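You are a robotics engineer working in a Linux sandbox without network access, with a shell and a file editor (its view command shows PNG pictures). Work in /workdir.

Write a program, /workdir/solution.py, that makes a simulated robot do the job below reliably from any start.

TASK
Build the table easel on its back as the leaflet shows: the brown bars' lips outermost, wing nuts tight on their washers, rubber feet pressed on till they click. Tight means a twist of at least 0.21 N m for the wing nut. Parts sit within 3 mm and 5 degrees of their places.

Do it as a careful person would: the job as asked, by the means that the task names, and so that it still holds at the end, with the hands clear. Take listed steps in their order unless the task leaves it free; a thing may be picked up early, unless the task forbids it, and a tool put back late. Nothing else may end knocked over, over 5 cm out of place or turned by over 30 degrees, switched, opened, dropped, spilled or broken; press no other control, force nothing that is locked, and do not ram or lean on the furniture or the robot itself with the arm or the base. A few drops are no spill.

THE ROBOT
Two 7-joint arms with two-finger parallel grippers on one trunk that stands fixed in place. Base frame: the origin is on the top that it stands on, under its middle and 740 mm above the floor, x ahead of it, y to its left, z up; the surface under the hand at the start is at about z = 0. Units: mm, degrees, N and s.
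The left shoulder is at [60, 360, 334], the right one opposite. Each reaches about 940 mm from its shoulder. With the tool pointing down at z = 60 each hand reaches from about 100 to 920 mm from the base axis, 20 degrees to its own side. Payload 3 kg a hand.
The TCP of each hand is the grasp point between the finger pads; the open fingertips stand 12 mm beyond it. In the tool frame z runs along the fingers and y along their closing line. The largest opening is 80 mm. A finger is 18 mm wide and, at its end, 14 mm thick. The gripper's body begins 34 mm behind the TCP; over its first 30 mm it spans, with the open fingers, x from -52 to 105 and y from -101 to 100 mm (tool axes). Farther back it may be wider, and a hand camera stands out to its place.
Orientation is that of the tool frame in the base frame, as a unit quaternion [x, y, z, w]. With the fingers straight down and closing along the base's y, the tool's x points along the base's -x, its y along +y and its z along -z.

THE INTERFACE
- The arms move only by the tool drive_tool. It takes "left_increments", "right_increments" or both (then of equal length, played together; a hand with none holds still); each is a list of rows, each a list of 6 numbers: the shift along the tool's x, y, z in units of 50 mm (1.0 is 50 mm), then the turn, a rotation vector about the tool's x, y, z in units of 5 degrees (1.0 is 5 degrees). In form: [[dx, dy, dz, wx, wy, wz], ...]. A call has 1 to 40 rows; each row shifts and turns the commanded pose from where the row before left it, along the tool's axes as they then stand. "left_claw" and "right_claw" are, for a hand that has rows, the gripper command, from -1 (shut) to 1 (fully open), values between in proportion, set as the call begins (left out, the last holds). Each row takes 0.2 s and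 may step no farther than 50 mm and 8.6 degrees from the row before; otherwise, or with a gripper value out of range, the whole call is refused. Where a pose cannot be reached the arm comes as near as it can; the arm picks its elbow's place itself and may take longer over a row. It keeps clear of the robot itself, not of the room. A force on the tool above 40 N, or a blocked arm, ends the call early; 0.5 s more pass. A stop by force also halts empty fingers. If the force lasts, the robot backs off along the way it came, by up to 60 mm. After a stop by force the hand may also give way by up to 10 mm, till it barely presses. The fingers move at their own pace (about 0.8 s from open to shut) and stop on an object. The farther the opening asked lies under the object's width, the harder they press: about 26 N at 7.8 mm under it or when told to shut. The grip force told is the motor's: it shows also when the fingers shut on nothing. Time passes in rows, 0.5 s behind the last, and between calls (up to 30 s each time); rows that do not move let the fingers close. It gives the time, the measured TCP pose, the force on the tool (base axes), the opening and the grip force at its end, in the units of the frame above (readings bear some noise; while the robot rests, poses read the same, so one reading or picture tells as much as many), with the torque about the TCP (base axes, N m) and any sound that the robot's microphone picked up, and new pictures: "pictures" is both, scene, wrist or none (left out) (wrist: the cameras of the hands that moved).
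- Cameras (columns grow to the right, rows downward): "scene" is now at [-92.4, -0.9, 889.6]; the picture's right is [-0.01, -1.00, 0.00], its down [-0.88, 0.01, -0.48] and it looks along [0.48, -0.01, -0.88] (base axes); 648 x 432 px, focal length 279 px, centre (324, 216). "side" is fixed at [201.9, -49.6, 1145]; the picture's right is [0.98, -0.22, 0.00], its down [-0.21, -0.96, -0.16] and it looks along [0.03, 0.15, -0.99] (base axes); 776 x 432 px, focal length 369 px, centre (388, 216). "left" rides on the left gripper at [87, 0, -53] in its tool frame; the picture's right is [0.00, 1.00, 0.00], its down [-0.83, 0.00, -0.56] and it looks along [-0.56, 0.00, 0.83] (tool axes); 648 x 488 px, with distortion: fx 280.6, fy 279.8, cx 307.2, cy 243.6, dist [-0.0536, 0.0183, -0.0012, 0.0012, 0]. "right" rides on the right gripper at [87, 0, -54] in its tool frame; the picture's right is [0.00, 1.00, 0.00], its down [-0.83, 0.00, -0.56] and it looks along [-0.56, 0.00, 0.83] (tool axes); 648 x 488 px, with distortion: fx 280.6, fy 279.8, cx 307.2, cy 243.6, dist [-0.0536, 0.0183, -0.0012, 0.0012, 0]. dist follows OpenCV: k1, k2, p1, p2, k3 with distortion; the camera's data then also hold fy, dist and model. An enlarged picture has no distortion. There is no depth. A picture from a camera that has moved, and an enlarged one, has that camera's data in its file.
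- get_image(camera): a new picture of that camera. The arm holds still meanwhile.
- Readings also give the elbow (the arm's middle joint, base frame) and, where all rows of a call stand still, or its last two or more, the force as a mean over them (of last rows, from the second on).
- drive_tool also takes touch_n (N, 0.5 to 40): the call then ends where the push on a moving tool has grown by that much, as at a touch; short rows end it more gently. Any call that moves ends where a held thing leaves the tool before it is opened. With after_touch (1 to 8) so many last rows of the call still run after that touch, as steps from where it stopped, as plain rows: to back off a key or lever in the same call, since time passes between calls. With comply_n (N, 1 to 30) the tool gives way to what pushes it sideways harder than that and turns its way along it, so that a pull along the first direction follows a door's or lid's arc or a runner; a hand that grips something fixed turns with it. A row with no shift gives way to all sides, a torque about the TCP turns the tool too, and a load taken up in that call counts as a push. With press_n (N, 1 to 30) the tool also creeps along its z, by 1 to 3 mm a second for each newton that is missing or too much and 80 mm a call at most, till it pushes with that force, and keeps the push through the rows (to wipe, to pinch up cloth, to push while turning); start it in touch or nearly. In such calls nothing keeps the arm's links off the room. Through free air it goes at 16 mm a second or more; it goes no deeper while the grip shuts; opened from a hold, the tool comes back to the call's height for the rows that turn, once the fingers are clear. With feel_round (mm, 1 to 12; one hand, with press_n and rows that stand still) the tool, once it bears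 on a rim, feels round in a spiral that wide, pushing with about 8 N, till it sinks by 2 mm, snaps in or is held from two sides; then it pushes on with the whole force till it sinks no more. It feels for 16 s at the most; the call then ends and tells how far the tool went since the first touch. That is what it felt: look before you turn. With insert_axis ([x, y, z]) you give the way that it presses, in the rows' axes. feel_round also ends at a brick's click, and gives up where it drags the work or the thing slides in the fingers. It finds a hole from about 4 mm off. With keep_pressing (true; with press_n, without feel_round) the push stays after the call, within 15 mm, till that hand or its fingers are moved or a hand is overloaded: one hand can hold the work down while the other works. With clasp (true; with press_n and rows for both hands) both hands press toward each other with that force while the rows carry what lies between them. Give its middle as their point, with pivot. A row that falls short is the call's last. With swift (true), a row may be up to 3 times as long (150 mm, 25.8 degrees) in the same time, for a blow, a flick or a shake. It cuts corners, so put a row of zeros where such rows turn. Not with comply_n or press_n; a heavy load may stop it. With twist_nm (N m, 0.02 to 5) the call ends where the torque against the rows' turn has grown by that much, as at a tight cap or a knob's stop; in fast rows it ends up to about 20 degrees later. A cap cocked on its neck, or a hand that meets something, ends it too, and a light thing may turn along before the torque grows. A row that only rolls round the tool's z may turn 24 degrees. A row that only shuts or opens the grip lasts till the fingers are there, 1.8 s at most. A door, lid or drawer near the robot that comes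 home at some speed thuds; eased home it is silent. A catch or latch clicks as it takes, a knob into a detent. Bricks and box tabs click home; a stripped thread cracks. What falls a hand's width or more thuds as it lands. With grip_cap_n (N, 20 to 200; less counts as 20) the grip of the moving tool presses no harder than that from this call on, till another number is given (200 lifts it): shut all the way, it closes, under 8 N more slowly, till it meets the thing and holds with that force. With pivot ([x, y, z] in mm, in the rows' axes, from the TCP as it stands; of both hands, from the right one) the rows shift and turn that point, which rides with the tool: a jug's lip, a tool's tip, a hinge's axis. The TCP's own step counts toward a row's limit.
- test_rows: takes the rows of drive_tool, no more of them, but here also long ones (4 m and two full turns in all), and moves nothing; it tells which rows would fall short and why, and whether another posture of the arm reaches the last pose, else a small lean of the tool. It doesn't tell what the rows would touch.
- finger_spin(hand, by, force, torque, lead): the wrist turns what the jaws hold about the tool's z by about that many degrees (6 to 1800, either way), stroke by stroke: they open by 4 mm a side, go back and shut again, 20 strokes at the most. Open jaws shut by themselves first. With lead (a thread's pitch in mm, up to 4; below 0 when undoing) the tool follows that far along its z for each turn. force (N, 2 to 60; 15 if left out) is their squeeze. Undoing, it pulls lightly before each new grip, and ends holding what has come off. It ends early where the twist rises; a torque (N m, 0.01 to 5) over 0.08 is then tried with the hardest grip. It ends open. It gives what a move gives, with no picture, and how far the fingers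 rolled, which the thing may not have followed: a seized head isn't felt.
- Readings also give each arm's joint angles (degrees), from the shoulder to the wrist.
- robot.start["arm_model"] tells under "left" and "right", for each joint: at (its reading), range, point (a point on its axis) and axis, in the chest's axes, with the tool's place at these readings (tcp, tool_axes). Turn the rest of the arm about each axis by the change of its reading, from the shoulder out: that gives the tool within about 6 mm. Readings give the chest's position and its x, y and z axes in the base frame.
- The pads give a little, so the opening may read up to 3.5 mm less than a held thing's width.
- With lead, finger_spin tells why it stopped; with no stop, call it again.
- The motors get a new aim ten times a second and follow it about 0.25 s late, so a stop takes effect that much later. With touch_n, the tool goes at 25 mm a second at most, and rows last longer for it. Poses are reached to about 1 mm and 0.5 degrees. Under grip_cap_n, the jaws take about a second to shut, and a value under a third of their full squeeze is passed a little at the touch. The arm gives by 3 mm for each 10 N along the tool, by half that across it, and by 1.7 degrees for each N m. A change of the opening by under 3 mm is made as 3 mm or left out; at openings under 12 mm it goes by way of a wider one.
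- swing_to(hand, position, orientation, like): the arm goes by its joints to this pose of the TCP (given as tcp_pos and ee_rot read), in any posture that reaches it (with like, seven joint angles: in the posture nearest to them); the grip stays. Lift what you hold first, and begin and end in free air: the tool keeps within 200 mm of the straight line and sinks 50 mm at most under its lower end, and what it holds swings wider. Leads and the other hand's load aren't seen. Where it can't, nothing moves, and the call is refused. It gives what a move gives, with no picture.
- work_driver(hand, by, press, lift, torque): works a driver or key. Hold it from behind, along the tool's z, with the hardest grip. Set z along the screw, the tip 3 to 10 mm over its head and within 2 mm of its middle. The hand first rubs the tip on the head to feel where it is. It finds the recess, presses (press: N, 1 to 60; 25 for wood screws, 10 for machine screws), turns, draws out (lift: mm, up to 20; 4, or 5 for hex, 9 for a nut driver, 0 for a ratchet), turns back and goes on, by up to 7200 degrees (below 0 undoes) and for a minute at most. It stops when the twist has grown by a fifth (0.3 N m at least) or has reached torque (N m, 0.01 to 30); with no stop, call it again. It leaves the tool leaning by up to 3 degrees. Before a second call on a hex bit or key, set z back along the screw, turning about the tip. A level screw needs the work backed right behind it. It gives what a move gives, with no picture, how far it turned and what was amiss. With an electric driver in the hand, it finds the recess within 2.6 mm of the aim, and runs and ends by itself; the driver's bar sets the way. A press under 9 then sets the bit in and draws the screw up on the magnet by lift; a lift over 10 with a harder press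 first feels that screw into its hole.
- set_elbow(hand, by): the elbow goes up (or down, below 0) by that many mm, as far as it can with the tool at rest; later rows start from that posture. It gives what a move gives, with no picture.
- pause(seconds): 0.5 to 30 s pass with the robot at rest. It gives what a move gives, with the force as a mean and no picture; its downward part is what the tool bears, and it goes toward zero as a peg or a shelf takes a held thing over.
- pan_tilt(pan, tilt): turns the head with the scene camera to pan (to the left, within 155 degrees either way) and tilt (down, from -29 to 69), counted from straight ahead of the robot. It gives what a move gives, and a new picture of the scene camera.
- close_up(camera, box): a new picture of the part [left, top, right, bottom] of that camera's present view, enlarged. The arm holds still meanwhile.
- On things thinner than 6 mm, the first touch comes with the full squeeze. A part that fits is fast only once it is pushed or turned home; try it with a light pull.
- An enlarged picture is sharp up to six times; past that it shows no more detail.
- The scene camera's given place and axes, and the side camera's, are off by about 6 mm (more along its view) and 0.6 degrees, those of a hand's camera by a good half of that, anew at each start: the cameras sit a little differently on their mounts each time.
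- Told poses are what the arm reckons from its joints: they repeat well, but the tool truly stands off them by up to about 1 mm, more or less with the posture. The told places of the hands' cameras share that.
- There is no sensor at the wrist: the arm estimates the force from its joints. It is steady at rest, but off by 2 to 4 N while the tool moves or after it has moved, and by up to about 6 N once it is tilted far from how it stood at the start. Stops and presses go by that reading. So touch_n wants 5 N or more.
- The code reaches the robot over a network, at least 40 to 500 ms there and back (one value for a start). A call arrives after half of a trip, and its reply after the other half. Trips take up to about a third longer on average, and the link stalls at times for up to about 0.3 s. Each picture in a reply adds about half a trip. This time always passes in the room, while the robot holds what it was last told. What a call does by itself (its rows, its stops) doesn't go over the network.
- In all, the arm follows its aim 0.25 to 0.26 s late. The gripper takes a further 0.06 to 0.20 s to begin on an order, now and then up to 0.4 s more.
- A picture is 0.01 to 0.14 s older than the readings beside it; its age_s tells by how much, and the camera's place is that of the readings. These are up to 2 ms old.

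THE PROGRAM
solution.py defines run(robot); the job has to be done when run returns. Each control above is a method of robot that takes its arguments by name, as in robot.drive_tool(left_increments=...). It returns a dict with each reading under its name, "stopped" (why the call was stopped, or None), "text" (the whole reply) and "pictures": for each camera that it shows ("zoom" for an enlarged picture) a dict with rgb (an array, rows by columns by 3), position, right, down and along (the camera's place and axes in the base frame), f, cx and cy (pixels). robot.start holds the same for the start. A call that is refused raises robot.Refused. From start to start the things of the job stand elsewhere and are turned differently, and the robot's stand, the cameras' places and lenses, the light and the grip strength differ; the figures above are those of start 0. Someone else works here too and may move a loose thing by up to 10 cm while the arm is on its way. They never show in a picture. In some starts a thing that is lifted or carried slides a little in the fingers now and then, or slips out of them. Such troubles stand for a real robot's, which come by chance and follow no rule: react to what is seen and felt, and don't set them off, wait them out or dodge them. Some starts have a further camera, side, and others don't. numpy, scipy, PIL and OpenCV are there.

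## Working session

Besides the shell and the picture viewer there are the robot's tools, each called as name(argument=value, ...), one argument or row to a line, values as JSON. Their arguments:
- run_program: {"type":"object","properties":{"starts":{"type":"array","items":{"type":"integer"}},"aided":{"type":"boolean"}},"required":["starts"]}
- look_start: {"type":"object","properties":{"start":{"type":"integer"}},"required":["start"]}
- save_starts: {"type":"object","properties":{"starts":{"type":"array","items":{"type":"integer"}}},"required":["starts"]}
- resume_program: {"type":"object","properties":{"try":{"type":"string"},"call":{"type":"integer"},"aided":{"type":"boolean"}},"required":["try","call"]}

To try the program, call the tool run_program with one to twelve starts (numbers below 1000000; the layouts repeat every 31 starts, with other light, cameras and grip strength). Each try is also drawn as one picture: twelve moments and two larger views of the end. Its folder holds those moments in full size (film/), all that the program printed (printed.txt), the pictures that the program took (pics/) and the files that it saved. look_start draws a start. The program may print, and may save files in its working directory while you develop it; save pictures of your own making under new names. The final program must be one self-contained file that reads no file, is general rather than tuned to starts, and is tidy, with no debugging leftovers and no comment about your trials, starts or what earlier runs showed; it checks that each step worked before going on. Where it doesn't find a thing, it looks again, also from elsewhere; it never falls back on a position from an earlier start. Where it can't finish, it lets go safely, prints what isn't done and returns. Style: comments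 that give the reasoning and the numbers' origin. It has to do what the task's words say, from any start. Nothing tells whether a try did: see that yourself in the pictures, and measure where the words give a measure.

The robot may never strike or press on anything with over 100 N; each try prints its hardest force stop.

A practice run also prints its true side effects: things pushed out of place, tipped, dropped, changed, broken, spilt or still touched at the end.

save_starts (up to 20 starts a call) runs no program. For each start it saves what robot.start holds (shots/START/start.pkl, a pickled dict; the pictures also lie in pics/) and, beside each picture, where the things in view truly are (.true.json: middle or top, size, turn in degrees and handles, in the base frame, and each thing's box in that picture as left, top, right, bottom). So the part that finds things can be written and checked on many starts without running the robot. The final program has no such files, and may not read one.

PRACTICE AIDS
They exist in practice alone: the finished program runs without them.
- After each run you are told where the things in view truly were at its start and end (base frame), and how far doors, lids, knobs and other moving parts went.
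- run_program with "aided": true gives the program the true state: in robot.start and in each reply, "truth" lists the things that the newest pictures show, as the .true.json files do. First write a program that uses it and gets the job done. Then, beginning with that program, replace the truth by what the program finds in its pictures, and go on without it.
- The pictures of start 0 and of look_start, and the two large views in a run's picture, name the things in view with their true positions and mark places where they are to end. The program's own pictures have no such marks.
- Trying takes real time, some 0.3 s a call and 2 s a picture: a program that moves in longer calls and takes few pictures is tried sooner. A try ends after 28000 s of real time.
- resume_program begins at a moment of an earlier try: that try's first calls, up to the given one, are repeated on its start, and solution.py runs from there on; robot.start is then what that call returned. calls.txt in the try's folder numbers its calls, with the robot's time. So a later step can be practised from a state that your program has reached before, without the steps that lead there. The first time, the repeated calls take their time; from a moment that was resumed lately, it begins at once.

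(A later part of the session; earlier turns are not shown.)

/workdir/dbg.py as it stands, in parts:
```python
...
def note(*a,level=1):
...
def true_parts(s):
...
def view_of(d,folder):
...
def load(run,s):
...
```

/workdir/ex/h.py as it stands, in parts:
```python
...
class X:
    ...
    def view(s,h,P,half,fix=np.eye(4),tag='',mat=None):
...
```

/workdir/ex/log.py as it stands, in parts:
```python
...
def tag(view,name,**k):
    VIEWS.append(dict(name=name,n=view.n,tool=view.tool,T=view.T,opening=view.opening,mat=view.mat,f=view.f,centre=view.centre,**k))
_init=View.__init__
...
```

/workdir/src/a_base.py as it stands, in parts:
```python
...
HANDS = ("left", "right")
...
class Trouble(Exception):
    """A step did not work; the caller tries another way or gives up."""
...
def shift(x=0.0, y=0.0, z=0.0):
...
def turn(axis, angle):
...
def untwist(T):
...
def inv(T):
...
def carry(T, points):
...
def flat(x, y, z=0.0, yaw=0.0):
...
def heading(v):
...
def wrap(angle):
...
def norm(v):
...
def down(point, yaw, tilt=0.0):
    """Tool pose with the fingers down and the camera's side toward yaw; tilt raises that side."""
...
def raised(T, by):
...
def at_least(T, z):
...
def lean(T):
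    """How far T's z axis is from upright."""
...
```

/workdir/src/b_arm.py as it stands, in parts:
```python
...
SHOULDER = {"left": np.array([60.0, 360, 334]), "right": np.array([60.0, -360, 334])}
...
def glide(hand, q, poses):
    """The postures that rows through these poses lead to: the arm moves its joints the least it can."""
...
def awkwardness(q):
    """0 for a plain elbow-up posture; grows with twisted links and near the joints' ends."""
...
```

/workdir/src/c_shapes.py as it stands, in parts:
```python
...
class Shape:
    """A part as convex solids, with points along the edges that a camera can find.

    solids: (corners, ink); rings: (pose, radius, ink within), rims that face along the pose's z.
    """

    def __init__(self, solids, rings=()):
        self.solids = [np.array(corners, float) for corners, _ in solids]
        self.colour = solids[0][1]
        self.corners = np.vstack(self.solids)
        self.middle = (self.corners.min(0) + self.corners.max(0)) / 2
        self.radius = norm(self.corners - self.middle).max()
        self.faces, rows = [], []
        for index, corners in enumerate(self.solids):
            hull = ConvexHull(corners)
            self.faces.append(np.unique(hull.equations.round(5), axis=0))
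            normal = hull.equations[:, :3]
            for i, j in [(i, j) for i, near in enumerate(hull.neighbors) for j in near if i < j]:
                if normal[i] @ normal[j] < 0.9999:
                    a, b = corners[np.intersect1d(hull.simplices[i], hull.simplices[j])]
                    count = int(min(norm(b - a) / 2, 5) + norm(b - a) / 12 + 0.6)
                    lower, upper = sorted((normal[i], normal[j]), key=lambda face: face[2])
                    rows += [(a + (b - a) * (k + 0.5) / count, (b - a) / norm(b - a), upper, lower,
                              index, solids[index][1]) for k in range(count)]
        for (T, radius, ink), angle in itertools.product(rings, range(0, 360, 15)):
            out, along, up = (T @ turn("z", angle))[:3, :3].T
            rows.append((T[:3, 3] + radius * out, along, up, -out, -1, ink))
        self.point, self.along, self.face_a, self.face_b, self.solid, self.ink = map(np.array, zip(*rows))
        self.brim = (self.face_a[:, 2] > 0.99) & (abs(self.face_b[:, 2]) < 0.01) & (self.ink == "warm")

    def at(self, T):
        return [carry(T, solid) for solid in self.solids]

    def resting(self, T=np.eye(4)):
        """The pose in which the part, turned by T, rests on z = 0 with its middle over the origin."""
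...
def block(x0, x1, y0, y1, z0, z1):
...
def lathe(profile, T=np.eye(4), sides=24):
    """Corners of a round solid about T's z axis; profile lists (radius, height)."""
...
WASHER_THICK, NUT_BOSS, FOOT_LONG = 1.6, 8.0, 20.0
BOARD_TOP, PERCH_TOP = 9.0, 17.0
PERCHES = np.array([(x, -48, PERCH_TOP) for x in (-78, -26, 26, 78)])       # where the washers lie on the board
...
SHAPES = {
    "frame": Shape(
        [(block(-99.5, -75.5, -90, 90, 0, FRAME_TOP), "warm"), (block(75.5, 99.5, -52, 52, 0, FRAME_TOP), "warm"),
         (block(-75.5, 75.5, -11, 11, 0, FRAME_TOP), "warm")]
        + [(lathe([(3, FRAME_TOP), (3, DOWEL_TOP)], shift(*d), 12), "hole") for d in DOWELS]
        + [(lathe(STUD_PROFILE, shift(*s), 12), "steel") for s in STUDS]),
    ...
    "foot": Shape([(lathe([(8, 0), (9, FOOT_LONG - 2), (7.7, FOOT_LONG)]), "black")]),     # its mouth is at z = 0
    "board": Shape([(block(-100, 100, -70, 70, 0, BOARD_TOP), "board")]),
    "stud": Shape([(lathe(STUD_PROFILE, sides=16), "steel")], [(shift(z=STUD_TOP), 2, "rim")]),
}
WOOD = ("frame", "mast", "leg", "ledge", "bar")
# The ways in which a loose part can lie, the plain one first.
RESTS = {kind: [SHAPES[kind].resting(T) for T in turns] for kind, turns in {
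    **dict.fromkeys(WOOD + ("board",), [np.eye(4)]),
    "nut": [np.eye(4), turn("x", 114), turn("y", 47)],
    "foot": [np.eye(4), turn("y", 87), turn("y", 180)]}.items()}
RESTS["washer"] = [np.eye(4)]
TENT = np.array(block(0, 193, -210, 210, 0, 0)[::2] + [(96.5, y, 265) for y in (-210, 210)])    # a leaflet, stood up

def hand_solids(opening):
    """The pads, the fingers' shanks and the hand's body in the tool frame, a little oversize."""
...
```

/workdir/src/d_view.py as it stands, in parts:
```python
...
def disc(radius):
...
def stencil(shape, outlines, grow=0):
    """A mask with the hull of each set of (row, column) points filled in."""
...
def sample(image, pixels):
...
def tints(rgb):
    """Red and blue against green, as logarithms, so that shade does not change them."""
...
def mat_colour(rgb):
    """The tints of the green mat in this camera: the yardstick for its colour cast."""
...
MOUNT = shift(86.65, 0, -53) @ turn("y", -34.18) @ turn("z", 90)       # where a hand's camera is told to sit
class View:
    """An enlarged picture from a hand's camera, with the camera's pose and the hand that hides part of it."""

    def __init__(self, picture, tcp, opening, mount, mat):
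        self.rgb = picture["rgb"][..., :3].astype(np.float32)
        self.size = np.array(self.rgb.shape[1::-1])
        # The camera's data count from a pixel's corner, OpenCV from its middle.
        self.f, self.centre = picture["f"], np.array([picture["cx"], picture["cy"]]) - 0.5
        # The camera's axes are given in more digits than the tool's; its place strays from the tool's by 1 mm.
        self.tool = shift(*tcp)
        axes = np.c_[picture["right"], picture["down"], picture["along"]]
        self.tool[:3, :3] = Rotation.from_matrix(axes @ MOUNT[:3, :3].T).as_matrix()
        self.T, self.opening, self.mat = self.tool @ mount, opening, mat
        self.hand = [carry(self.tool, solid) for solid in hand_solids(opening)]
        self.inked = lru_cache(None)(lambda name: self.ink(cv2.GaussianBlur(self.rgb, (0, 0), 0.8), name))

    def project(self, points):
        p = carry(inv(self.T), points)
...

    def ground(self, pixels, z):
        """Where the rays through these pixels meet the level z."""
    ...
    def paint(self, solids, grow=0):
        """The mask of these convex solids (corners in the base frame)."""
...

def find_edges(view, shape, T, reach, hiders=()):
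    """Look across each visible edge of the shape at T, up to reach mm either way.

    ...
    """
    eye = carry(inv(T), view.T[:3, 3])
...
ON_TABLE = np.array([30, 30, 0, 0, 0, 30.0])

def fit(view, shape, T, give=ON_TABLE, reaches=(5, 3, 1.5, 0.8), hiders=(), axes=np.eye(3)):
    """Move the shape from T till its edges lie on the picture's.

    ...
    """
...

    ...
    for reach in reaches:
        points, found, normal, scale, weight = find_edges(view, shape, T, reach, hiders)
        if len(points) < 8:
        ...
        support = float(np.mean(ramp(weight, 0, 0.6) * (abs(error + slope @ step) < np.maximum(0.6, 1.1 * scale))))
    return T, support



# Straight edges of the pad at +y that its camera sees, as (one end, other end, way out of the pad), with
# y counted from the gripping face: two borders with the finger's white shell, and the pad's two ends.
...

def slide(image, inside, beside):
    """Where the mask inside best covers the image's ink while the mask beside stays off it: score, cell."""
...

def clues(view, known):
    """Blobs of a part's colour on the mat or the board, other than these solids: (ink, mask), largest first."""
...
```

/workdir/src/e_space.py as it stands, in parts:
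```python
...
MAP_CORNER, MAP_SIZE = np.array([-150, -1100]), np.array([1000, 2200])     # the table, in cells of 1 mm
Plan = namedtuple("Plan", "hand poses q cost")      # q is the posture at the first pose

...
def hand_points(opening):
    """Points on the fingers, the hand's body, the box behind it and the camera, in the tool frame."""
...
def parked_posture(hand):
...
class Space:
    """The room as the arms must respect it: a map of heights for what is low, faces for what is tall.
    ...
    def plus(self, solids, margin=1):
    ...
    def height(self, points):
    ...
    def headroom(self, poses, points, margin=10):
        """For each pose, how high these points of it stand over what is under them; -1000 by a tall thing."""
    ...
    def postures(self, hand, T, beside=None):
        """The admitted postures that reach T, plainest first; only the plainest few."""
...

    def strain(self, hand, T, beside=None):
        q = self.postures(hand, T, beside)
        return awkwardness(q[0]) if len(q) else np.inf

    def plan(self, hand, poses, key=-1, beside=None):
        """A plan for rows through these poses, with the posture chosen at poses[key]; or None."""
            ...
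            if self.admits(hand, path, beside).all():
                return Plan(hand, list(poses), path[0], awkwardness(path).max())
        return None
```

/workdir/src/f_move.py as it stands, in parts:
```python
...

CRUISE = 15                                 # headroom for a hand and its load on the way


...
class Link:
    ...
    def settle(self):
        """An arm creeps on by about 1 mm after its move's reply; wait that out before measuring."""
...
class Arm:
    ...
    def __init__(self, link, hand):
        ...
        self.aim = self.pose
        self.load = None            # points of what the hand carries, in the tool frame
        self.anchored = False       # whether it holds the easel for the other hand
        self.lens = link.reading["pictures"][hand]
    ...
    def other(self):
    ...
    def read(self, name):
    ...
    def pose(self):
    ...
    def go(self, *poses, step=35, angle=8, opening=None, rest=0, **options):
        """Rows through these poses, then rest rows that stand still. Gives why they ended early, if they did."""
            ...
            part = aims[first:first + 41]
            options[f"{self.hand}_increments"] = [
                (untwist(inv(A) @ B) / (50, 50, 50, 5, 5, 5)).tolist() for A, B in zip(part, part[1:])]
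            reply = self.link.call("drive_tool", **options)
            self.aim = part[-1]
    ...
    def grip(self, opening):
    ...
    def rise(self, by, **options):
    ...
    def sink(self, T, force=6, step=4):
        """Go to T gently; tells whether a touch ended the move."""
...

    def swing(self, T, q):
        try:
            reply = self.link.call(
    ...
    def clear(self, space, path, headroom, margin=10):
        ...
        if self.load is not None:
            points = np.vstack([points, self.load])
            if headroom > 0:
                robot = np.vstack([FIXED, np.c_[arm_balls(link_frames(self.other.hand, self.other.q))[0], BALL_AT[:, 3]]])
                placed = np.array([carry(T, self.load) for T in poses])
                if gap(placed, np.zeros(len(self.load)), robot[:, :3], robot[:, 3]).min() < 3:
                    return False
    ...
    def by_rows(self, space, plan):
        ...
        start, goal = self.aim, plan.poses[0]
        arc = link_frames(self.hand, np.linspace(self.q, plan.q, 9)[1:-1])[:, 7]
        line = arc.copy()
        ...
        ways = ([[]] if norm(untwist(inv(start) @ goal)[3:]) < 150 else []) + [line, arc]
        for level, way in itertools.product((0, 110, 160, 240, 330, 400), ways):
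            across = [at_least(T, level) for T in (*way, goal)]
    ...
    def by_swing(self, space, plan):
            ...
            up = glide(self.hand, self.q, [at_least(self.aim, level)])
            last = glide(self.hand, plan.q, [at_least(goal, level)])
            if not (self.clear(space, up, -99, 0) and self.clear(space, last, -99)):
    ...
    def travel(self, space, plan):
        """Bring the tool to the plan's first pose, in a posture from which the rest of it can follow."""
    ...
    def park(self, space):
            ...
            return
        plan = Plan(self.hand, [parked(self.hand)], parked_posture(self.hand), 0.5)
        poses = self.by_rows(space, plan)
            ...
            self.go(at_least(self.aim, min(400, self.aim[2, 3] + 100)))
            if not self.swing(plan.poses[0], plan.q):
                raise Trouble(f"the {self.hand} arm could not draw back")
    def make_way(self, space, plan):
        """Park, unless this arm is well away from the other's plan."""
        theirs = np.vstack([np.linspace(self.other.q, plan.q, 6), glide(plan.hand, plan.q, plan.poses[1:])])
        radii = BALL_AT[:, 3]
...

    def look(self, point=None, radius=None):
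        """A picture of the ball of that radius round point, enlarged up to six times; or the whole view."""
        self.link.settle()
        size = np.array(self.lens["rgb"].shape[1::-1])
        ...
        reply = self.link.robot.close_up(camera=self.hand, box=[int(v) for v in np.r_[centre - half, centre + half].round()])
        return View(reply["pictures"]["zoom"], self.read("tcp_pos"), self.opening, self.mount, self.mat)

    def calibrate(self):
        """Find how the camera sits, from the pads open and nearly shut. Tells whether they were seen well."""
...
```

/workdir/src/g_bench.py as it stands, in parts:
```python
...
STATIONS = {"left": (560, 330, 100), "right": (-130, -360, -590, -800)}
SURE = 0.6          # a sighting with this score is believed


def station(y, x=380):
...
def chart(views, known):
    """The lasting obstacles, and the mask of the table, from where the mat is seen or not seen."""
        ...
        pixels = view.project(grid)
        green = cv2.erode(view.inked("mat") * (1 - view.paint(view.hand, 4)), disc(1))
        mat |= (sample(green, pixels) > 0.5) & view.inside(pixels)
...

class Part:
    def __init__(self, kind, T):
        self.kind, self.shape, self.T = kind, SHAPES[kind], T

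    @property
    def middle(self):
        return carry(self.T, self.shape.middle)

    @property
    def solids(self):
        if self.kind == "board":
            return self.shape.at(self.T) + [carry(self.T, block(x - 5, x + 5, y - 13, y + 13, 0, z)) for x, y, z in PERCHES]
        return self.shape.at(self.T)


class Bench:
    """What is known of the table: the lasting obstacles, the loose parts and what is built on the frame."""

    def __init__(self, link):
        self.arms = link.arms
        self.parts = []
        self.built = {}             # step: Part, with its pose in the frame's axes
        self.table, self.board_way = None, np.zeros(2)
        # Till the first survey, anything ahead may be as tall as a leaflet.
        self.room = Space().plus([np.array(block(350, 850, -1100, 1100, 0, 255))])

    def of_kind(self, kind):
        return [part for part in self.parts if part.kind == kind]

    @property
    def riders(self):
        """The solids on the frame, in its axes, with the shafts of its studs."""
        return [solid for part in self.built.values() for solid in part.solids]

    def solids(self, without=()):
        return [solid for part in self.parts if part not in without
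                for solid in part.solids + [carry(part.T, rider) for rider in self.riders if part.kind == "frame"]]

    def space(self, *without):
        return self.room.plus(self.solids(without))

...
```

View /workdir/pics/a.png

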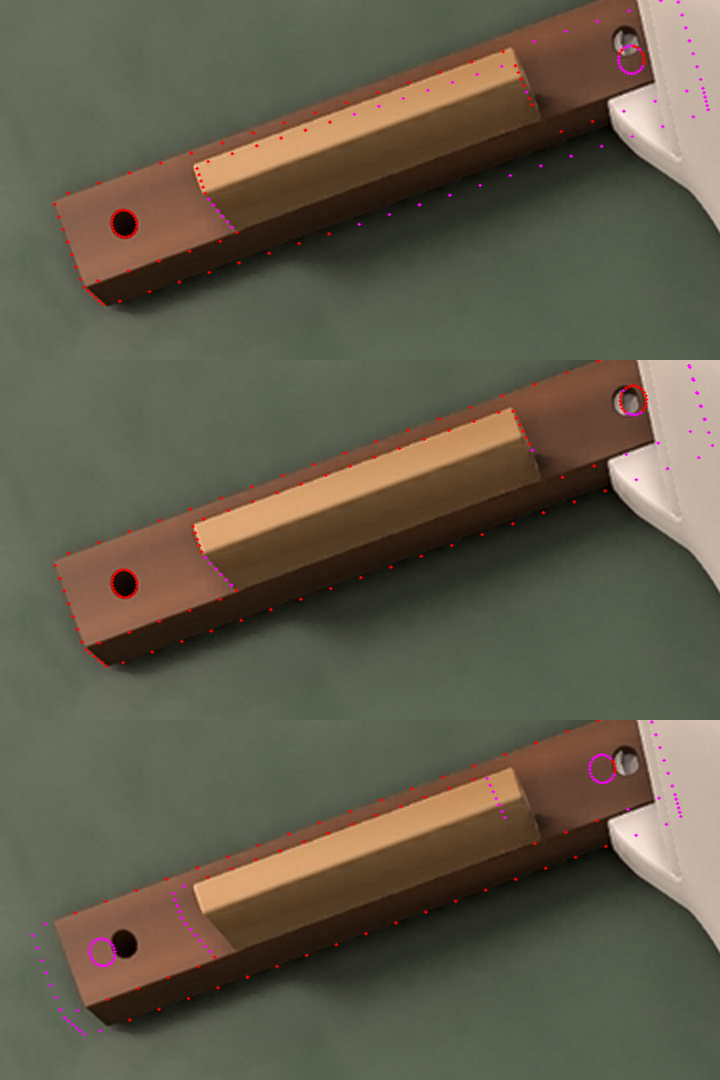

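```bash
cd /workdir && python - <<'E'
def sub(p,*pairs):
    s=open(p).read()
    for a,b in pairs:
        assert s.count(a)==1,(p,a,s.count(a))
        s=s.replace(a,b)
    open(p,'w').write(s)

sub('src/c_shapes.py',
('''        self.colour = solids[0][1]
''','''        self.inks = [ink for _, ink in solids]
        self.colour = self.inks[0]
'''),
('''    def at(self, T):
''','''        self.cloud = np.vstack([self.point, self.corners])

    def joined(self, other, T):
        """This shape with another one set on it at T."""
        return Shape(list(zip(self.solids + other.at(T), self.inks + other.inks)))

    def at(self, T):
'''),
('''(self.ink == "warm")

''','''(self.ink == "warm")
'''))

s=open('src/d_view.py').read()
a=s.index('def slide('); b=s.index('def clues(')
s=s[:a]+'''def slide(image, inside, beside, blind=0):
    """Where the mask inside best covers the image's ink while the mask beside stays off it: score, cell.

    A blind cell counts as a fair match on both sides, so that what is seen decides.
    """
    within, around = image * (1 - blind) + 0.6 * blind, image * (1 - blind) + 0.05 * blind
    kernel = np.dstack([inside / max(inside.sum(), 1), beside / -max(float(beside.sum()), 1)])
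    scores = cv2.matchTemplate(np.dstack([within, around]).astype(np.float32), kernel.astype(np.float32), cv2.TM_CCORR)
    return float(scores.max()), np.array(np.unravel_index(scores.argmax(), scores.shape))


def spot(view, shape, poses, reach):
    """Slide the shape's outline, in each pose, up to reach mm over the table. Gives (score, pose) for each."""
    level = carry(poses[0], shape.corners)[:, 2].mean()
    shadows = np.array([view.ground(view.project(carry(T, shape.corners)), level)[:, :2] for T in poses])
    low, high = shadows.min((0, 1)), shadows.max((0, 1))
    cell = max((high - low).max() / 80, reach / 100)
    size, spare = ((high - low) / cell).astype(int) + 10, int(reach / cell)
    grid = np.dstack([*np.indices(size + 2 * spare) - 5 - spare, np.zeros(size + 2 * spare)]) * cell + (*low, level)
    pixels = view.project(grid)
    width = (int(np.clip(np.median(norm(pixels[1:] - pixels[:-1])), 1, 15)),) * 2
    image = sample(cv2.blur(view.inked(shape.colour), width), pixels)
    blind = (~view.inside(pixels) | (sample(view.paint(view.hiders), pixels) > 0)).astype(np.float32)
    if shape.colour == "warm":      # an end may lie under the robot's white plinth or behind a leaflet
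        blind = np.maximum(blind, sample(cv2.blur(view.inked("steel"), width), pixels))
    found = []
    for T, shadow in zip(poses, shadows):
        inside = stencil(size, np.split((shadow - low) / cell + 5, np.cumsum([len(s) for s in shape.solids])[:-1]))
        score, at = slide(image, inside, cv2.dilate(inside, disc(3)) - inside, blind)
        found.append((score, shift(*(at - spare) * cell) @ T))
    return found


Sighting = namedtuple("Sighting", "score kind T")


def identify(view, shapes, point, reach):
    """Which of the shapes (by kind) best explains the picture near point (on what it rests on), and how it lies.

    The score is 1 for a flawless match.
    """
    best = Sighting(0, None, None)
    for kind, shape in shapes.items():
        for rest in map(shape.resting, RESTS[kind]):
            round_ = kind in ("washer", "foot") and lean(rest) % 180 < 1
            yaws = np.arange(0, 360, 360 if round_ else 3 if shape.radius > 40 else 10)
            found = spot(view, shape, [flat(*point, yaw) @ rest for yaw in yaws], reach)
            scores = np.array([score for score, _ in found])
            # Many parts have nearly the same outline end for end; their edges and holes decide.
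            for index in {scores.argmax(), (scores - (abs(wrap(yaws - yaws[scores.argmax()])) < 150)).argmax()}:
                outline, T = found[index]
                if outline > max(0.35, 2 * best.score - 1):
                    size = min(shape.radius / 8, 5)
                    give = ON_TABLE * (1, 1, 1, 1, 1, not round_)
                    # A stick's long sides fit wherever it is along its length, so it is tried from three places.
                    T, support = max((fit(view, shape, T @ shift(x), give, (size, size * 0.6, size * 0.4, 0.7))
                                      for x in ((0, -6, 6) if kind in WOOD else (0,))), key=lambda fitted: fitted[1])
                    note("   try", kind, round(lean(rest)), "%.2f %.2f" % (outline, support), level=2)  #DBG
                    best = max(best, Sighting((outline + support) / 2, kind, T), key=lambda s: s.score)
    return best


'''+s[b:]
s=s.replace('view.hand','view.hiders').replace('self.hand = [carry','self.hiders = [carry')
s=s.replace("view.hiders + list(hiders)","view.hiders").replace("reach, hiders=()):","reach):").replace(", hiders=(), axes",", axes").replace("T, reach, hiders)","T, reach)")
s=s.replace('''    return T, support



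''','''    return T, support


''')
open('src/d_view.py','w').write(s)
sub('src/c_shapes.py',
('''RESTS = {kind: [SHAPES[kind].resting(T) for T in turns] for kind, turns in {
    **dict.fromkeys(WOOD + ("board",), [np.eye(4)]),
    "nut": [np.eye(4), turn("x", 114), turn("y", 47)],
    "foot": [np.eye(4), turn("y", 87), turn("y", 180)]}.items()}
RESTS["washer"] = [np.eye(4)]
''','''RESTS = {**dict.fromkeys(WOOD + ("board", "washer"), [np.eye(4)]),
         "nut": [np.eye(4), turn("x", 114), turn("y", 47)],
         "foot": [np.eye(4), turn("y", 87), turn("y", 180)]}
'''))
s=open('dbg.py').read().replace('v.hand=','v.hiders=').replace("v.d=d\n","v.d=d; v.hiders=d.get('hiders',v.hiders)\n"); open('dbg.py','w').write(s)
s=open('ex/log.py').read().replace("centre=view.centre,","centre=view.centre,hiders=list(view.hiders),"); open('ex/log.py','w').write(s)
s=open('src/g_bench.py').read().replace('view.hand','view.hiders'); open('src/g_bench.py','w').write(s)
E
cat > t2.py <<'E'
from dbg import *
import collections
sc=collections.defaultdict(list); t0=time.time()
for s in (38,39,42,46,59,52):
    c=load(26,s); tr=true_parts(s)
    for d in c['views']:
        if d['name']!='clue': continue
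        v=view_of(d,c['folder']); seen=identify(v,{k:SHAPES[k] for k in d['kinds']},d['point'],d['reach'])
        if seen.kind:
            m=carry(seen.T,SHAPES[seen.kind].middle); e=min([norm((t[1]-m)[:2]) for t in tr if t[0]==seen.kind]+[99])
            sc[seen.kind].append('%.2f%s'%(seen.score,'' if e<6 else '(%d)'%e))
for k,v in sc.items(): print(k,*sorted(v))
print(time.time()-t0)
E
python t2.py
```

```text
mast 0.82 0.86 0.90 0.90 0.90 0.92
leg 0.88 0.88 0.90 0.90 0.90 0.90 0.91 0.92 0.92 0.92 0.93 0.94 0.94
bar 0.36(99) 0.37(99) 0.37(99) 0.39(99) 0.39(99) 0.40(99) 0.55(99) 0.92 0.93 0.94 0.94 0.95 0.96
nut 0.35(99) 0.35(99) 0.35(99) 0.36(99) 0.36(99) 0.36(99) 0.36(99) 0.36(99) 0.37(99) 0.37(99) 0.38(99) 0.38(99) 0.39(99) 0.40(99) 0.40(99) 0.41(99) 0.41(99) 0.44(99) 0.62 0.72 0.80 0.81 0.84 0.84 0.85 0.86 0.86 0.86 0.87 0.87 0.88 0.88 0.88 0.89 0.89 0.89 0.89 0.89 0.91 0.91 0.91 0.92
foot 0.28(99) 0.45(99) 0.52(99) 0.55(99) 0.64(99) 0.66(99) 0.66(99) 0.70(99) 0.71(99) 0.71(99) 0.85 0.91 0.94 0.94 0.94 0.94 0.95 0.96 0.96 0.96 0.96 0.96
frame 0.86 0.87 0.87 0.88 0.88 0.89
ledge 0.79 0.85 0.90 0.91 0.92 0.92
board 0.71(99) 0.82(99) 0.82(99) 0.83(99) 0.95 0.96(99)
washer 0.24(99) 0.25(99) 0.26(99) 0.28(99) 0.68 0.69 0.69 0.70 0.72(99) 0.72(99) 0.73 0.73(99) 0.73(99) 0.75 0.76 0.77 0.78 0.78 0.79(52) 0.80 0.80 0.80 0.80(51) 0.81 0.81 0.82 0.83 0.83
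48.985645055770874
```

```bash
cd /workdir && grep -h -o "x.go([^;]*feel_round[^;]*\|x.call([^;]*feel_round[^;]*\|[a-z_.]*([^;]*feel_round[^;]*" ex/*.py | head -5; grep -rh "heard\|felt\|first touch" runs/01[0-9]*/*.txt runs/02[0-2]*/*.txt 2>/dev/null | grep -o "\(heard\|felt\|feel\)[^/']*" | sort | uniq -c | sort -rn | head -8 | cut -c1-220
python - <<'E'
def sub(p,*pairs):
    s=open(p).read()
    for a,b in pairs:
        assert s.count(a)==1,(p,a,s.count(a))
        s=s.replace(a,b)
    open(p,'w').write(s)

sub('src/c_shapes.py',
('''    solids: (corners, ink); rings: (pose, radius, ink within), rims that face along the pose's z.
''','''    solids: (corners, ink), with no ink for mere bulk; rings: (pose, radius, ink within), rims that
    face along the pose's z.
'''),
("if normal[i] @ normal[j] < 0.9999:","if self.inks[index] and normal[i] @ normal[j] < 0.9999:"),
("index, solids[index][1]) for k","index, self.inks[index]) for k"),
('''    def joined(self, other, T):
        """This shape with another one set on it at T."""
        return Shape(list(zip(self.solids + other.at(T), self.inks + other.inks)))

''',''),
('''Shape([(block(-100, 100, -70, 70, 0, BOARD_TOP), "board")]),''',
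'''Shape([(block(-100, 100, -70, 70, 0, BOARD_TOP), "board")]
                   + [(block(x - 5, x + 5, y - 13, y + 13, BOARD_TOP, z), None) for x, y, z in PERCHES]),'''))

sub('src/e_space.py',
('''Plan = namedtuple("Plan", "hand poses q cost")      # q is the posture at the first pose''',
 '''Plan = namedtuple("Plan", "hand poses path cost")       # path lists the postures on the way through the poses'''),
("list(poses), path[0], awk","list(poses), path, awk"),
('''    def strain(self, hand, T, beside=None):
        q = self.postures(hand, T, beside)
        return awkwardness(q[0]) if len(q) else np.inf

''','''    def takes(self, tool, opening):
        """Whether there is room for a hand."""
        return self.headroom(tool, hand_points(round(opening)))[0] > -0.1

'''))

s=open('src/f_move.py').read()
s=s.replace('plan.q, 9','plan.path[0], 9').replace('glide(self.hand, plan.q,','glide(self.hand, plan.path[0],')
s=s.replace('parked_posture(self.hand), 0.5)','parked_posture(self.hand)[None], 0.5)').replace('self.swing(plan.poses[0], plan.q)','self.swing(plan.poses[0], plan.path[0])')
s=s.replace('np.linspace(self.other.q, plan.q, 6), glide(plan.hand, plan.q, plan.poses[1:])','np.linspace(self.other.q, plan.path[0], 6), plan.path')
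open('src/f_move.py','w').write(s)
sub('src/f_move.py',
('''        self.load = None            # points of what the hand carries, in the tool frame
''','''        self.load = None            # the Part that it carries, with its pose in the tool frame
'''),
('''            options[f"{self.hand}_increments"] = [
                (untwist(inv(A) @ B) / (50, 50, 50, 5, 5, 5)).tolist() for A, B in zip(part, part[1:])]
''','''            rows = np.array([untwist(inv(A) @ B) for A, B in zip(part, part[1:])])
            options[f"{self.hand}_increments"] = (rows / (50, 50, 50, 5, 5, 5)).round(7).tolist()
'''),
('''    def swing(self, T, q):
''','''    def centre(self, T):
        """Go to T and work off the 0.7 mm by which the joints' friction leaves the tool short."""
        self.go(T, step=12)
        for _ in range(4):
            self.link.settle()
            miss = (T - self.pose)[:3, 3]
            if norm(miss) < 0.3:
                break
            self.go(shift(*0.6 * miss) @ self.aim)

    def feel_in(self, way, force=8):
        """Let the robot feel for a hole that the load has just missed, pressing along this way."""
        self.go(rest=2, feel_round=5, press_n=force, insert_axis=(self.aim[:3, :3].T @ way).tolist())
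        self.aim = self.pose

    def let_go(self, room=14):
        self.load, self.anchored = None, False
        self.grip(min(self.opening + room, 80))

    def swing(self, T, q):
'''),
('''            points = np.vstack([points, self.load])
''','''            cloud = carry(self.load.T, self.load.shape.cloud[::2])
            points = np.vstack([points, cloud])
'''),
('''np.array([carry(T, self.load) for T in poses])''','''np.array([carry(T, cloud[::3]) for T in poses])'''),
('''np.zeros(len(self.load))''','''np.zeros(placed.shape[1])'''),
('''itertools.product((0, 110, 160, 240, 330, 400), ways)''','''itertools.product((LOW, 105, 160, 240, 330, 400), ways)'''),
('''CRUISE = 15                                 # headroom for a hand and its load on the way
''','''CRUISE = 12         # headroom for a hand and its load on the way
LOW = 76            # at this height they clear every loose part, wherever it may have been moved to
'''),
('''    def look(self, point=None, radius=None):
        """A picture of the ball of that radius round point, enlarged up to six times; or the whole view."""
''','''    def look(self, point=None, radius=None):
        """A picture of the ball of that radius round point, enlarged up to six times; or the whole view."""
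'''),
('''        return View(reply["pictures"]["zoom"], self.read("tcp_pos"), self.opening, self.mount, self.mat)
''','''        return View(reply["pictures"]["zoom"], self.read("tcp_pos"), self.opening, self.mount, self.mat, self.load)
'''))
sub('src/d_view.py',
("opening, mount, mat):","opening, mount, mat, load):"),
('''        self.hiders = [carry(self.tool, solid) for solid in hand_solids(opening)]
''','''        self.hide(load)
'''),
('''    def project(self, points):''','''    def hide(self, load):
        """Say what the hand holds, if that counts as in the way."""
        self.hiders = [carry(self.tool, solid) for solid in hand_solids(self.opening) + (load.solids if load else [])]

    def project(self, points):'''))

s=open('src/g_bench.py').read()
a=s.index('class Part:')
s=s[:a].replace('''SURE = 0.6          # a sighting with this score is believed
''','''# True parts score 0.7 to 0.95, less where they lean on something; a black paint pan scores up to 0.72 as a foot.
LIKELY, SURE = 0.55, 0.76
''')+'''class Part:
    def __init__(self, kind, shape, T, score=1.0):
        self.kind, self.shape, self.T, self.score = kind, shape, T, score

    def at(self, T):
        return Part(self.kind, self.shape, T, self.score)

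    @property
    def middle(self):
        return carry(self.T, self.shape.middle)

    @property
    def solids(self):
        return self.shape.at(self.T)


class Lost(Trouble):
    """A part is not at the point where it was."""

    def __init__(self, kind, point):
        super().__init__(f"the {kind} was not where it had been")
        self.point = point


class Bench:
    """What is known of the table: the lasting obstacles and the loose parts."""

    def __init__(self, link):
        self.arms = link.arms
        self.parts = []
        self.shapes = dict(SHAPES)      # the frame's grows as the easel is built
        self.table, self.board_way = None, np.zeros(2)
        # Till the first survey, anything ahead may be as tall as a leaflet.
        self.room = Space().plus([np.array(block(350, 850, -1100, 1100, 0, 255))])

    def of_kind(self, kind):
        return [part for part in self.parts if part.kind == kind]

    def solids(self, without=()):
        return [solid for part in self.parts if part not in without for solid in part.solids]

    def space(self, *without):
        return self.room.plus(self.solids(without))

    def support(self, view, point, kind):
        """Where a small part that shows at this point rests: on its perch, on the board or on the mat."""
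        def at(level):
            return view.ground(view.project(point), level + SHAPES[kind].middle[2]) - (0, 0, SHAPES[kind].middle[2])

        if kind not in ("washer", "nut", "foot"):
            return np.r_[point[:2], 0]
        for board in self.of_kind("board"):
            if kind == "washer" and norm(carry(board.T, PERCHES) - at(PERCH_TOP)).min() < 10:
                return at(PERCH_TOP)
            if (abs(carry(inv(board.T), at(BOARD_TOP))[:2]) < (100, 70)).all():
                return at(BOARD_TOP)
        return at(0)

    def take_down(self, view, seen):
        """The Part for a sighting."""
        T = seen.T
        if seen.kind == "board":
            # The board's outline is the same end for end; the washers show on which side the perches are.
            def washers(T):
                spots = carry(T, PERCHES[:, None] + [(6, 0, 1.6), (-6, 0, 1.6)])
                return sample(view.inked("steel"), view.project(spots)).sum() + 0.3 * T[:2, 0] @ self.board_way
            T = max((T, T @ turn("z", 180)), key=washers)
            self.board_way = T[:2, 0]
        elif seen.kind == "washer":
            T = flat(*T[:3, 3], heading(self.board_way))
        return Part(seen.kind, self.shapes[seen.kind], T, seen.score)

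    def scan(self, arm, within=260):
        """Take in the whole view, and look closely at each unknown blob within that far to the side."""
        view, tried = arm.look(), []
        if arm.mat is None:
            arm.mat = view.mat = mat_colour(view.rgb)
            if arm.mat is None:
                return None
        for _ in range(40):
            for ink, blob in clues(view, self.solids(self.of_kind("board"))):
                outline = view.ground(np.argwhere(blob)[:, ::-1], 10)
                centre, radius = cv2.minEnclosingCircle(outline[:, :2].astype(np.float32))
                shapes = {kind: shape for kind, shape in self.shapes.items() if kind in RESTS and shape.colour == ink
                          and 0.5 * shape.radius < radius < (2.2 if kind in WOOD else 1.9) * shape.radius
                          and not (kind in ("frame", "board") and self.of_kind(kind))}
                if shapes and abs(centre[1] - view.T[1, 3]) < within and all(norm(np.subtract(centre, c)) > 3 for c in tried):
                    break
            else:
                break
            tried.append(centre)
            point = self.support(view, (*centre, 10), next(iter(shapes)))
            close = arm.look(point + (0, 0, 8), radius + 15)
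            tag(close, "clue", kinds=list(shapes), point=point, reach=8 + radius / 2)  #DBG
            seen = identify(close, shapes, point, 8 + radius / 2)
            note("clue", ink, point, round(radius), seen.kind, round(seen.score, 2), level=1 if seen.score > 0.5 else 2)  #DBG
            if seen.score > LIKELY:
                part = self.take_down(close, seen)
                if all(norm(other.middle - part.middle) > 10 or other.shape.colour != ink for other in self.parts):
                    self.parts.append(part)
        return view

    def survey(self):
        """Look over the whole table afresh."""
        space, views = self.space(), []
        self.parts = []
        for arm in self.arms.values():
            arm.go(at_least(arm.aim, 400))
        for hand, arm in self.arms.items():
            for y in STATIONS[hand]:
                arm.travel(space, space.plan(hand, [station(y)]))
                if arm.mount is MOUNT:
                    arm.calibrate()
                view = self.scan(arm)
                if view is not None:
                    views.append(view)
                    tag(view, "station")  #DBG
                    ahead = view.project([(x, y - 130, 0) for x in range(200, 500, 20)])
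                    if hand == "right" and sample(view.inked("mat"), ahead[None]).max() < 0.5:
                        break       # the table ends before the next station
        self.room, self.table = chart(views, self.solids())

    def search(self, point):
        """Look again at everything within about 200 mm of this point, from above it."""
        space = self.space()
        poses = [down((x, point[1], z), 180, 27) for z in (260, 330, 400) for x in (point[0] + 60, 380)]
        plans = (space.plan(hand, [T]) for T in poses for hand in sorted(HANDS, key=lambda h: norm(SHOULDER[h] - point)))
        plan = next(filter(None, plans), None)
        if plan:
            arm = self.arms[plan.hand]
            arm.travel(space, plan)
            arm.grip(80)
            self.parts = [part for part in self.parts if norm((part.middle - point)[:2]) > 150]
            self.scan(arm, 400)

    def locate(self, arm, part):
        """Measure again where a part lies. Raises Lost if it is gone, Trouble if plans made for it are void."""
        before, view = part.at(part.T), arm.look(part.middle, part.shape.radius + 15)
        seen = Sighting(0, None, None)
        if part.kind == "frame":
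            T, support = fit(view, part.shape, part.T, np.array([10, 10, 0, 0, 0, 3.0]))
            seen = Sighting(0.4 + support / 2, "frame", T)
        if seen.score < 0.68:
            point = self.support(view, part.middle, part.kind)
            seen = identify(view, {part.kind: part.shape}, point, 15)
        tag(view, "locate", kind=part.kind, T0=part.T, T1=seen.T, score=seen.score, count=len(part.shape.solids))  #DBG
        note("locate", part.kind, "%.2f" % seen.score, *([] if seen.T is None else [carry(seen.T, part.shape.middle) - part.middle, round(lean(seen.T))]))  #DBG
        if seen.score < (SURE if part.kind == "foot" else LIKELY):
            self.parts.remove(part)
            raise Lost(part.kind, part.middle)
        part.T, part.score = self.take_down(view, seen).T, seen.score
        if norm(part.middle - before.middle) > 15 or abs(lean(part.T) - lean(before.T)) > 20:
            raise Trouble(f"the {part.kind} had been moved")
'''
open('src/g_bench.py','w').write(s)
E
cat > src/h_grasp.py <<'E'


# ---------------------------------------------------------------- grasps

# held is the part's pose in the tool frame; width is the opening that the fingers should stop at.
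Grasp = namedtuple("Grasp", "tool held opening width cost")
# Close to the table the hand can tilt this far before its camera or its body touches.
TILT_RANGE = (-36, 55)
TILTS = (0, 20, -20, 36, -36, 54)
# Where each piece of wood may be taken, along its x and nearest to its balance first, and its width there.
WOOD_GRIPS = {"frame": ((0, -25, 25), 22), "mast": ((20, 60, -20, 100, -60), 20), "leg": ((0, -35, 35, -70, 70), 18),
              "ledge": ((0, 30, -30, 62, -62), 24), "bar": ((0, 20, -20), 24)}


def tip_depth(tilt):
    """How far the fingertips' lowest corner is under the TCP."""
    return 12 * np.cos(np.radians(tilt)) + 9 * abs(np.sin(np.radians(tilt)))


def pinch(point, tips, yaw, tilt):
    """The tool over point, with the fingertips' lowest corner at the height tips."""
    return down((*point[:2], tips + tip_depth(tilt)), yaw, tilt)


def squared_to(T, tool):
    """The pose of a round part, turned about its own axis so that its y lies along the closing line."""
    return T @ turn("z", heading(T[:3, :3].T @ tool[:3, 1]) - 90)


def pinches(part):
    """(tool, the part's pose, width, cost) for each way to take a part as it lies."""
    T, floor = part.T, carry(part.T, part.shape.corners)[:, 2].min()
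    if part.kind in WOOD:
        spots, width = WOOD_GRIPS[part.kind]
        for (rank, x), yaw, tilt in itertools.product(enumerate(spots), (0, 180), TILTS):
            yield T @ pinch((x, 0), 2, yaw, tilt), T, width, 0.4 * rank + (tilt / 22) ** 2
    elif part.kind == "washer":
        # The fingers close along the row of perches, and reach 3 mm under the washer if there is room.
        tips = floor - 3 * (floor > BOARD_TOP + 4)
        for yaw, tilt in itertools.product(range(0, 360, 30), (0, 20, -20, 36, -36)):
            tool = pinch(part.middle, tips, heading(T[:, 0]) + yaw, tilt)
            yield tool, squared_to(T, tool), 17, 2 * abs(np.cos(np.radians(yaw))) * (tips < floor) + abs(tilt) / 5
    elif part.kind == "nut" and abs(T[2, 1]) < 0.55:
        # By the boss, with the wings between the pads.
        boss = carry(T, (0, 0, NUT_BOSS / 2))
        for side, tilt in itertools.product((90, -90), TILTS):
            tool = pinch(boss, max(boss[2] - 2, floor + 1), heading(T[:, 1]) + side, tilt)
            yield tool, T, 12, np.degrees(np.arccos(np.clip(-tool[:3, 2] @ T[:3, 2], -1, 1))) / 10
    elif part.kind == "nut":
        # A nut on its side is taken by the wings' tips, with the fingers square to the wings.
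        for tilt in (-28, -36, -20):
            yield pinch(carry(T, (0, 0, 13)), floor, heading(T[:, 2]), tilt), T, 31, abs(tilt + 28) / 8
    elif 45 < lean(T) < 135:
        # A lying foot: the pads stay 4 mm behind its mouth, so as to stay off the leg's shoulder.
        for tilt in TILTS:
            ahead = 9 * np.cos(np.radians(tilt)) + 12 * max(np.sin(np.radians(tilt)), 0)
            tool = pinch(carry(T, (0, 0, 4 + ahead)), floor + 2, heading(-T[:, 2]), tilt)
            yield tool, squared_to(T, tool), 16, abs(tilt - 30) / 20
    else:
        # A standing foot is taken with the hand tilted fully one way, so that it lies level at full tilt the other way.
        for yaw, tilt in itertools.product(range(0, 360, 30), TILTS):
            tool = pinch(part.middle, floor + 4.5, yaw, tilt)
            yield tool, squared_to(T, tool), 16, abs(tilt) / 40


def grasps(part):
    """The ways to take a part, plainest first; with the fingers well open, or barely where it is cramped."""
    found = [Grasp(tool, inv(tool) @ T, width + room, width, cost + extra)
             for tool, T, width, cost in pinches(part) for room, extra in ((16, 0), (9, 1.5))]
    return sorted(found, key=lambda grasp: grasp.cost)


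def sample_holds(kind):
    """How a part that lies in its plain way will sit in the hand, to plan for steps ahead."""
    part = Part(kind, SHAPES[kind], shift(z=PERCH_TOP * (kind == "washer")))
    tilt = TILT_RANGE[0] if kind == "foot" else 0
    plain = [grasp.held for grasp in grasps(part) if abs(grasp.tool[2, 0] - np.sin(np.radians(tilt))) < 0.01]
    return plain[:2 if kind in WOOD else 1]


def landing(load, T):
    """The tool's pose that sets its load down as at T, as nearly as the hand can tilt; None if the load would topple."""
    wanted = T @ inv(load.T)
    yaw = heading(wanted[:, 1]) + 90
    along = flat(0, 0, 0, yaw)[:3, 0]
    tilt = np.clip(np.degrees(np.arctan2(wanted[:3, 2] @ along, -wanted[2, 2])), *TILT_RANGE)
    tool = down((0, 0, 0), yaw, tilt)
    part = load.at(tool @ load.T)
    # A nut rights itself from 47 degrees, where its weight passes over the boss's rim.
    if norm(untwist(inv(T) @ part.T)[3:]) > (40 if load.kind == "nut" else 12):
        return None
    lowest = min(carry(part.T, part.shape.corners)[:, 2].min(), -tip_depth(tilt))
    return shift(*(load.at(T).middle - part.middle)[:2], -lowest) @ tool


Pick = namedtuple("Pick", "part grasp plan")


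class Handler:
    """Takes parts up and sets them down, with whichever hand can."""

    def __init__(self, link, bench):
        self.arms, self.bench = link.arms, bench

    def picks(self, part, useful=lambda hand, load: True):
        """The picks that there is room for and that an arm can reach, plainest first."""
        space, tried = self.bench.space(), []
        for grasp in grasps(part):
            if any(tool is grasp.tool for tool in tried) or not space.takes(raised(grasp.tool, 1), grasp.opening):
                continue
            tried.append(grasp.tool)
            # From the hover the camera sees the part past the fingertips; a lowered camera needs more height.
            hover = raised(grasp.tool, 100 if part.kind in WOOD or grasp.tool[2, 0] < -0.1 else 52)
            for hand in sorted(HANDS, key=lambda hand: norm(SHOULDER[hand] - part.middle)):
                plan = useful(hand, part.at(grasp.held)) and space.plan(hand, [hover, grasp.tool])
                if plan:
                    yield Pick(part, grasp, plan)

    def close_on(self, arm, tool, width):
        """Lower the open fingers to tool and shut them on something of that width."""
        arm.go(raised(tool, 30))
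        # Where the fingertips have to go right down to the table, they feel for it.
        skim = carry(tool, hand_points(0))[:, 2].min() < self.bench.room.height(tool[:3, 3]) + 0.8
        arm.sink(raised(arm.aim, -18), 8, 5)
        if arm.pose[2, 3] < tool[2, 3] + 15:
            arm.centre(raised(tool, 12))
            arm.sink(raised(arm.aim, -12 - 4 * skim), 6, 3)
        if arm.pose[2, 3] > tool[2, 3] + 2.5:
            raise Trouble("something was in the fingers' way")
        if skim:
            arm.aim = arm.pose
            arm.rise(0.5)
        arm.grip(0)
        note("grip", arm.opening, width, (arm.pose - tool)[:3, 3])  #DBG
        if abs(arm.opening - width) > 3.5:
            raise Trouble("the fingers did not close on the part as they should")

    def take(self, pick):
        """Carry out a pick; gives the arm, with the part lifted."""
        part, arm = pick.part, self.arms[pick.plan.hand]
        arm.travel(self.bench.space(), pick.plan)
        arm.grip(pick.grasp.opening)
        self.bench.locate(arm, part)
        grasp = min((grasp for grasp in grasps(part) if grasp.opening == pick.grasp.opening), default=None,
                    key=lambda grasp: norm(untwist(inv(pick.grasp.tool) @ grasp.tool)))
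        if not grasp or norm(untwist(inv(pick.grasp.tool) @ grasp.tool)) > 20 or not self.bench.space().takes(raised(grasp.tool, 1), grasp.opening):
            raise Trouble(f"the {part.kind} lies otherwise than it seemed")
        self.close_on(arm, grasp.tool, grasp.width)
        # The fingers centre and square the part; only the tool's misses along x and z remain.
        miss = (inv(arm.pose) @ grasp.tool)[:3, 3]
        arm.load = part.at(shift(miss[0], 0, miss[2]) @ grasp.held)
        self.bench.parts.remove(part)
        arm.go(raised(arm.aim, 20), step=8)
        arm.go(at_least(arm.aim, LOW), step=20)
        return arm

    def drop_plan(self, space, hand, load, T):
        tool = landing(load, T)
        if tool is not None and space.takes(raised(tool, 1), 50):
            return space.plan(hand, [at_least(raised(tool, 40), LOW), tool])
        return None

    def set_down(self, arm, plan, T):
        arm.travel(self.bench.space(), plan)
        tool, load = plan.poses[-1], arm.load
        arm.go(raised(tool, 36))
        arm.sink(raised(tool, -4), 5 if load.kind != "frame" else 7, 4)
        if arm.pose[2, 3] > tool[2, 3] + 8:
            raise Trouble("something lay where a part was to be set down")
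        arm.aim = arm.pose
        arm.let_go()
        self.bench.parts.append(load.at(T))
        arm.go(at_least(raised(arm.aim, 40), LOW), step=15)

    def free_poses(self, part, near):
        """Poses on the mat with room for a part and the fingers round it, nearest to a point first."""
        space = self.bench.space(part)
        ring = np.vstack([part.shape.cloud * (1, 1, 0) + step for step in lathe([(28, 0)], sides=8)])
        rests = [np.eye(4)] + [turn("y", 87), turn("y", -87)] * (part.kind == "foot")
        spots = np.array(list(itertools.product(range(210, 470, 30), range(-800, 600, 30))))
        for spot_xy in spots[norm(spots - near[:2]).argsort()]:
            for yaw, rest in itertools.product(range(0, 360, 45), rests):
                T = flat(*spot_xy, 0, yaw)
                if self.bench.on_table(carry(T, ring)) and space.headroom(T, ring)[0] >= 0:
                    yield T @ part.shape.resting(rest)

    def move(self, part, poses, wanted):
        """Move a part to the first of these poses that is wanted and that a hand can bring it to. Tells whether it did."""
        space = self.bench.space(part)
        picks = list(itertools.islice(self.picks(part, lambda hand, load: any(
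            landing(load, load.shape.resting(rest)) is not None for rest in RESTS[part.kind][:2 if part.kind == "foot" else 1])), 10))
        for T in poses if picks else ():
            plans = ((pick, self.drop_plan(space, pick.plan.hand, part.at(pick.grasp.held), T)) for pick in picks)
            if wanted(T):
                for pick, plan in plans:
                    if plan:
                        note("move", part.kind, pick.plan.hand, T[:3, 3], heading(T[:, 0]))  #DBG
                        arm = self.take(pick)
                        self.set_down(arm, self.drop_plan(space, arm.hand, arm.load, T) or plan, T)
                        return True
        return False

    def put_aside(self, arm):
        """Set down whatever an arm carries, at the nearest free spot."""
        space = self.bench.space()
        for T in itertools.islice(self.free_poses(arm.load, arm.aim[:3, 3]), 400):
            plan = self.drop_plan(space, arm.hand, arm.load, T)
            if plan:
                return self.set_down(arm, plan, T)
        raise Trouble("there was no room to set a part down")
E
```

```text
x.go(h,still=3,press_n=8,feel_round=5)
x.go(h,still=3,press_n=8,feel_round=4)
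      1 heard: snap
      1 felt
```

```bash
cd /workdir && cat > t2.py <<'E'
from dbg import *
for s in (38,39,42,46,59,52):
    c=load(26,s); out={}
    for d in c['views']:
        if d['name']!='clue': continue
        for kind,T in c['extra']['parts']:
            if kind in('nut','bar','leg') and kind not in out and norm((carry(T,SHAPES[kind].middle)-d['point'])[:2])<12:
                v=view_of(d,c['folder']); m=cv2.erode(v.paint(SHAPES[kind].at(T)),disc(2))>0
                r,b,l=(t[m]-x for t,x in zip(tints(cv2.GaussianBlur(v.rgb,(0,0),.8)),v.mat))
                out[kind]='%s r%s b%s r+b%s'%(kind,*[np.percentile(x,(10,50,90)) for x in (r,b,r+b)])
    print(s,*[out[k] for k in sorted(out)],sep='\n   ')
E
python t2.py
```

```text
38
   bar r[0.43 0.5  0.51] b[-0.15 -0.12 -0.07] r+b[0.25 0.38 0.41]
   leg r[0.38 0.4  0.43] b[-0.24 -0.19 -0.16] r+b[0.17 0.21 0.23]
   nut r[0.17 0.39 0.47] b[-0.98 -0.72 -0.46] r+b[-0.69 -0.32 -0.2 ]
39
   bar r[0.42 0.52 0.54] b[-0.21 -0.18 -0.14] r+b[0.22 0.34 0.37]
   leg r[0.38 0.41 0.45] b[-0.25 -0.2  -0.17] r+b[0.18 0.2  0.22]
   nut r[0.14 0.38 0.45] b[-0.93 -0.69 -0.39] r+b[-0.64 -0.3  -0.17]
42
   bar r[0.44 0.53 0.56] b[-0.26 -0.21 -0.16] r+b[0.2  0.33 0.37]
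   leg r[0.37 0.39 0.42] b[-0.25 -0.2  -0.17] r+b[0.15 0.2  0.22]
   nut r[0.17 0.24 0.49] b[-1.06 -0.87 -0.63] r+b[-0.8  -0.61 -0.23]
46
   bar r[0.41 0.52 0.55] b[-0.22 -0.18 -0.13] r+b[0.21 0.34 0.38]
   leg r[0.38 0.4  0.44] b[-0.22 -0.19 -0.17] r+b[0.19 0.22 0.23]
   nut r[0.13 0.32 0.46] b[-0.85 -0.67 -0.48] r+b[-0.57 -0.36 -0.17]
59
   bar r[0.4  0.51 0.53] b[-0.17 -0.14 -0.09] r+b[0.23 0.37 0.39]
   leg r[0.37 0.39 0.43] b[-0.24 -0.17 -0.13] r+b[0.19 0.22 0.24]
   nut r[0.15 0.26 0.47] b[-1.02 -0.87 -0.65] r+b[-0.78 -0.61 -0.25]
52
   bar r[0.39 0.52 0.55] b[-0.2  -0.15 -0.11] r+b[0.21 0.37 0.39]
   leg r[0.38 0.41 0.44] b[-0.28 -0.19 -0.15] r+b[0.15 0.22 0.25]
   nut r[0.13 0.38 0.45] b[-0.91 -0.69 -0.37] r+b[-0.6  -0.31 -0.19]
```

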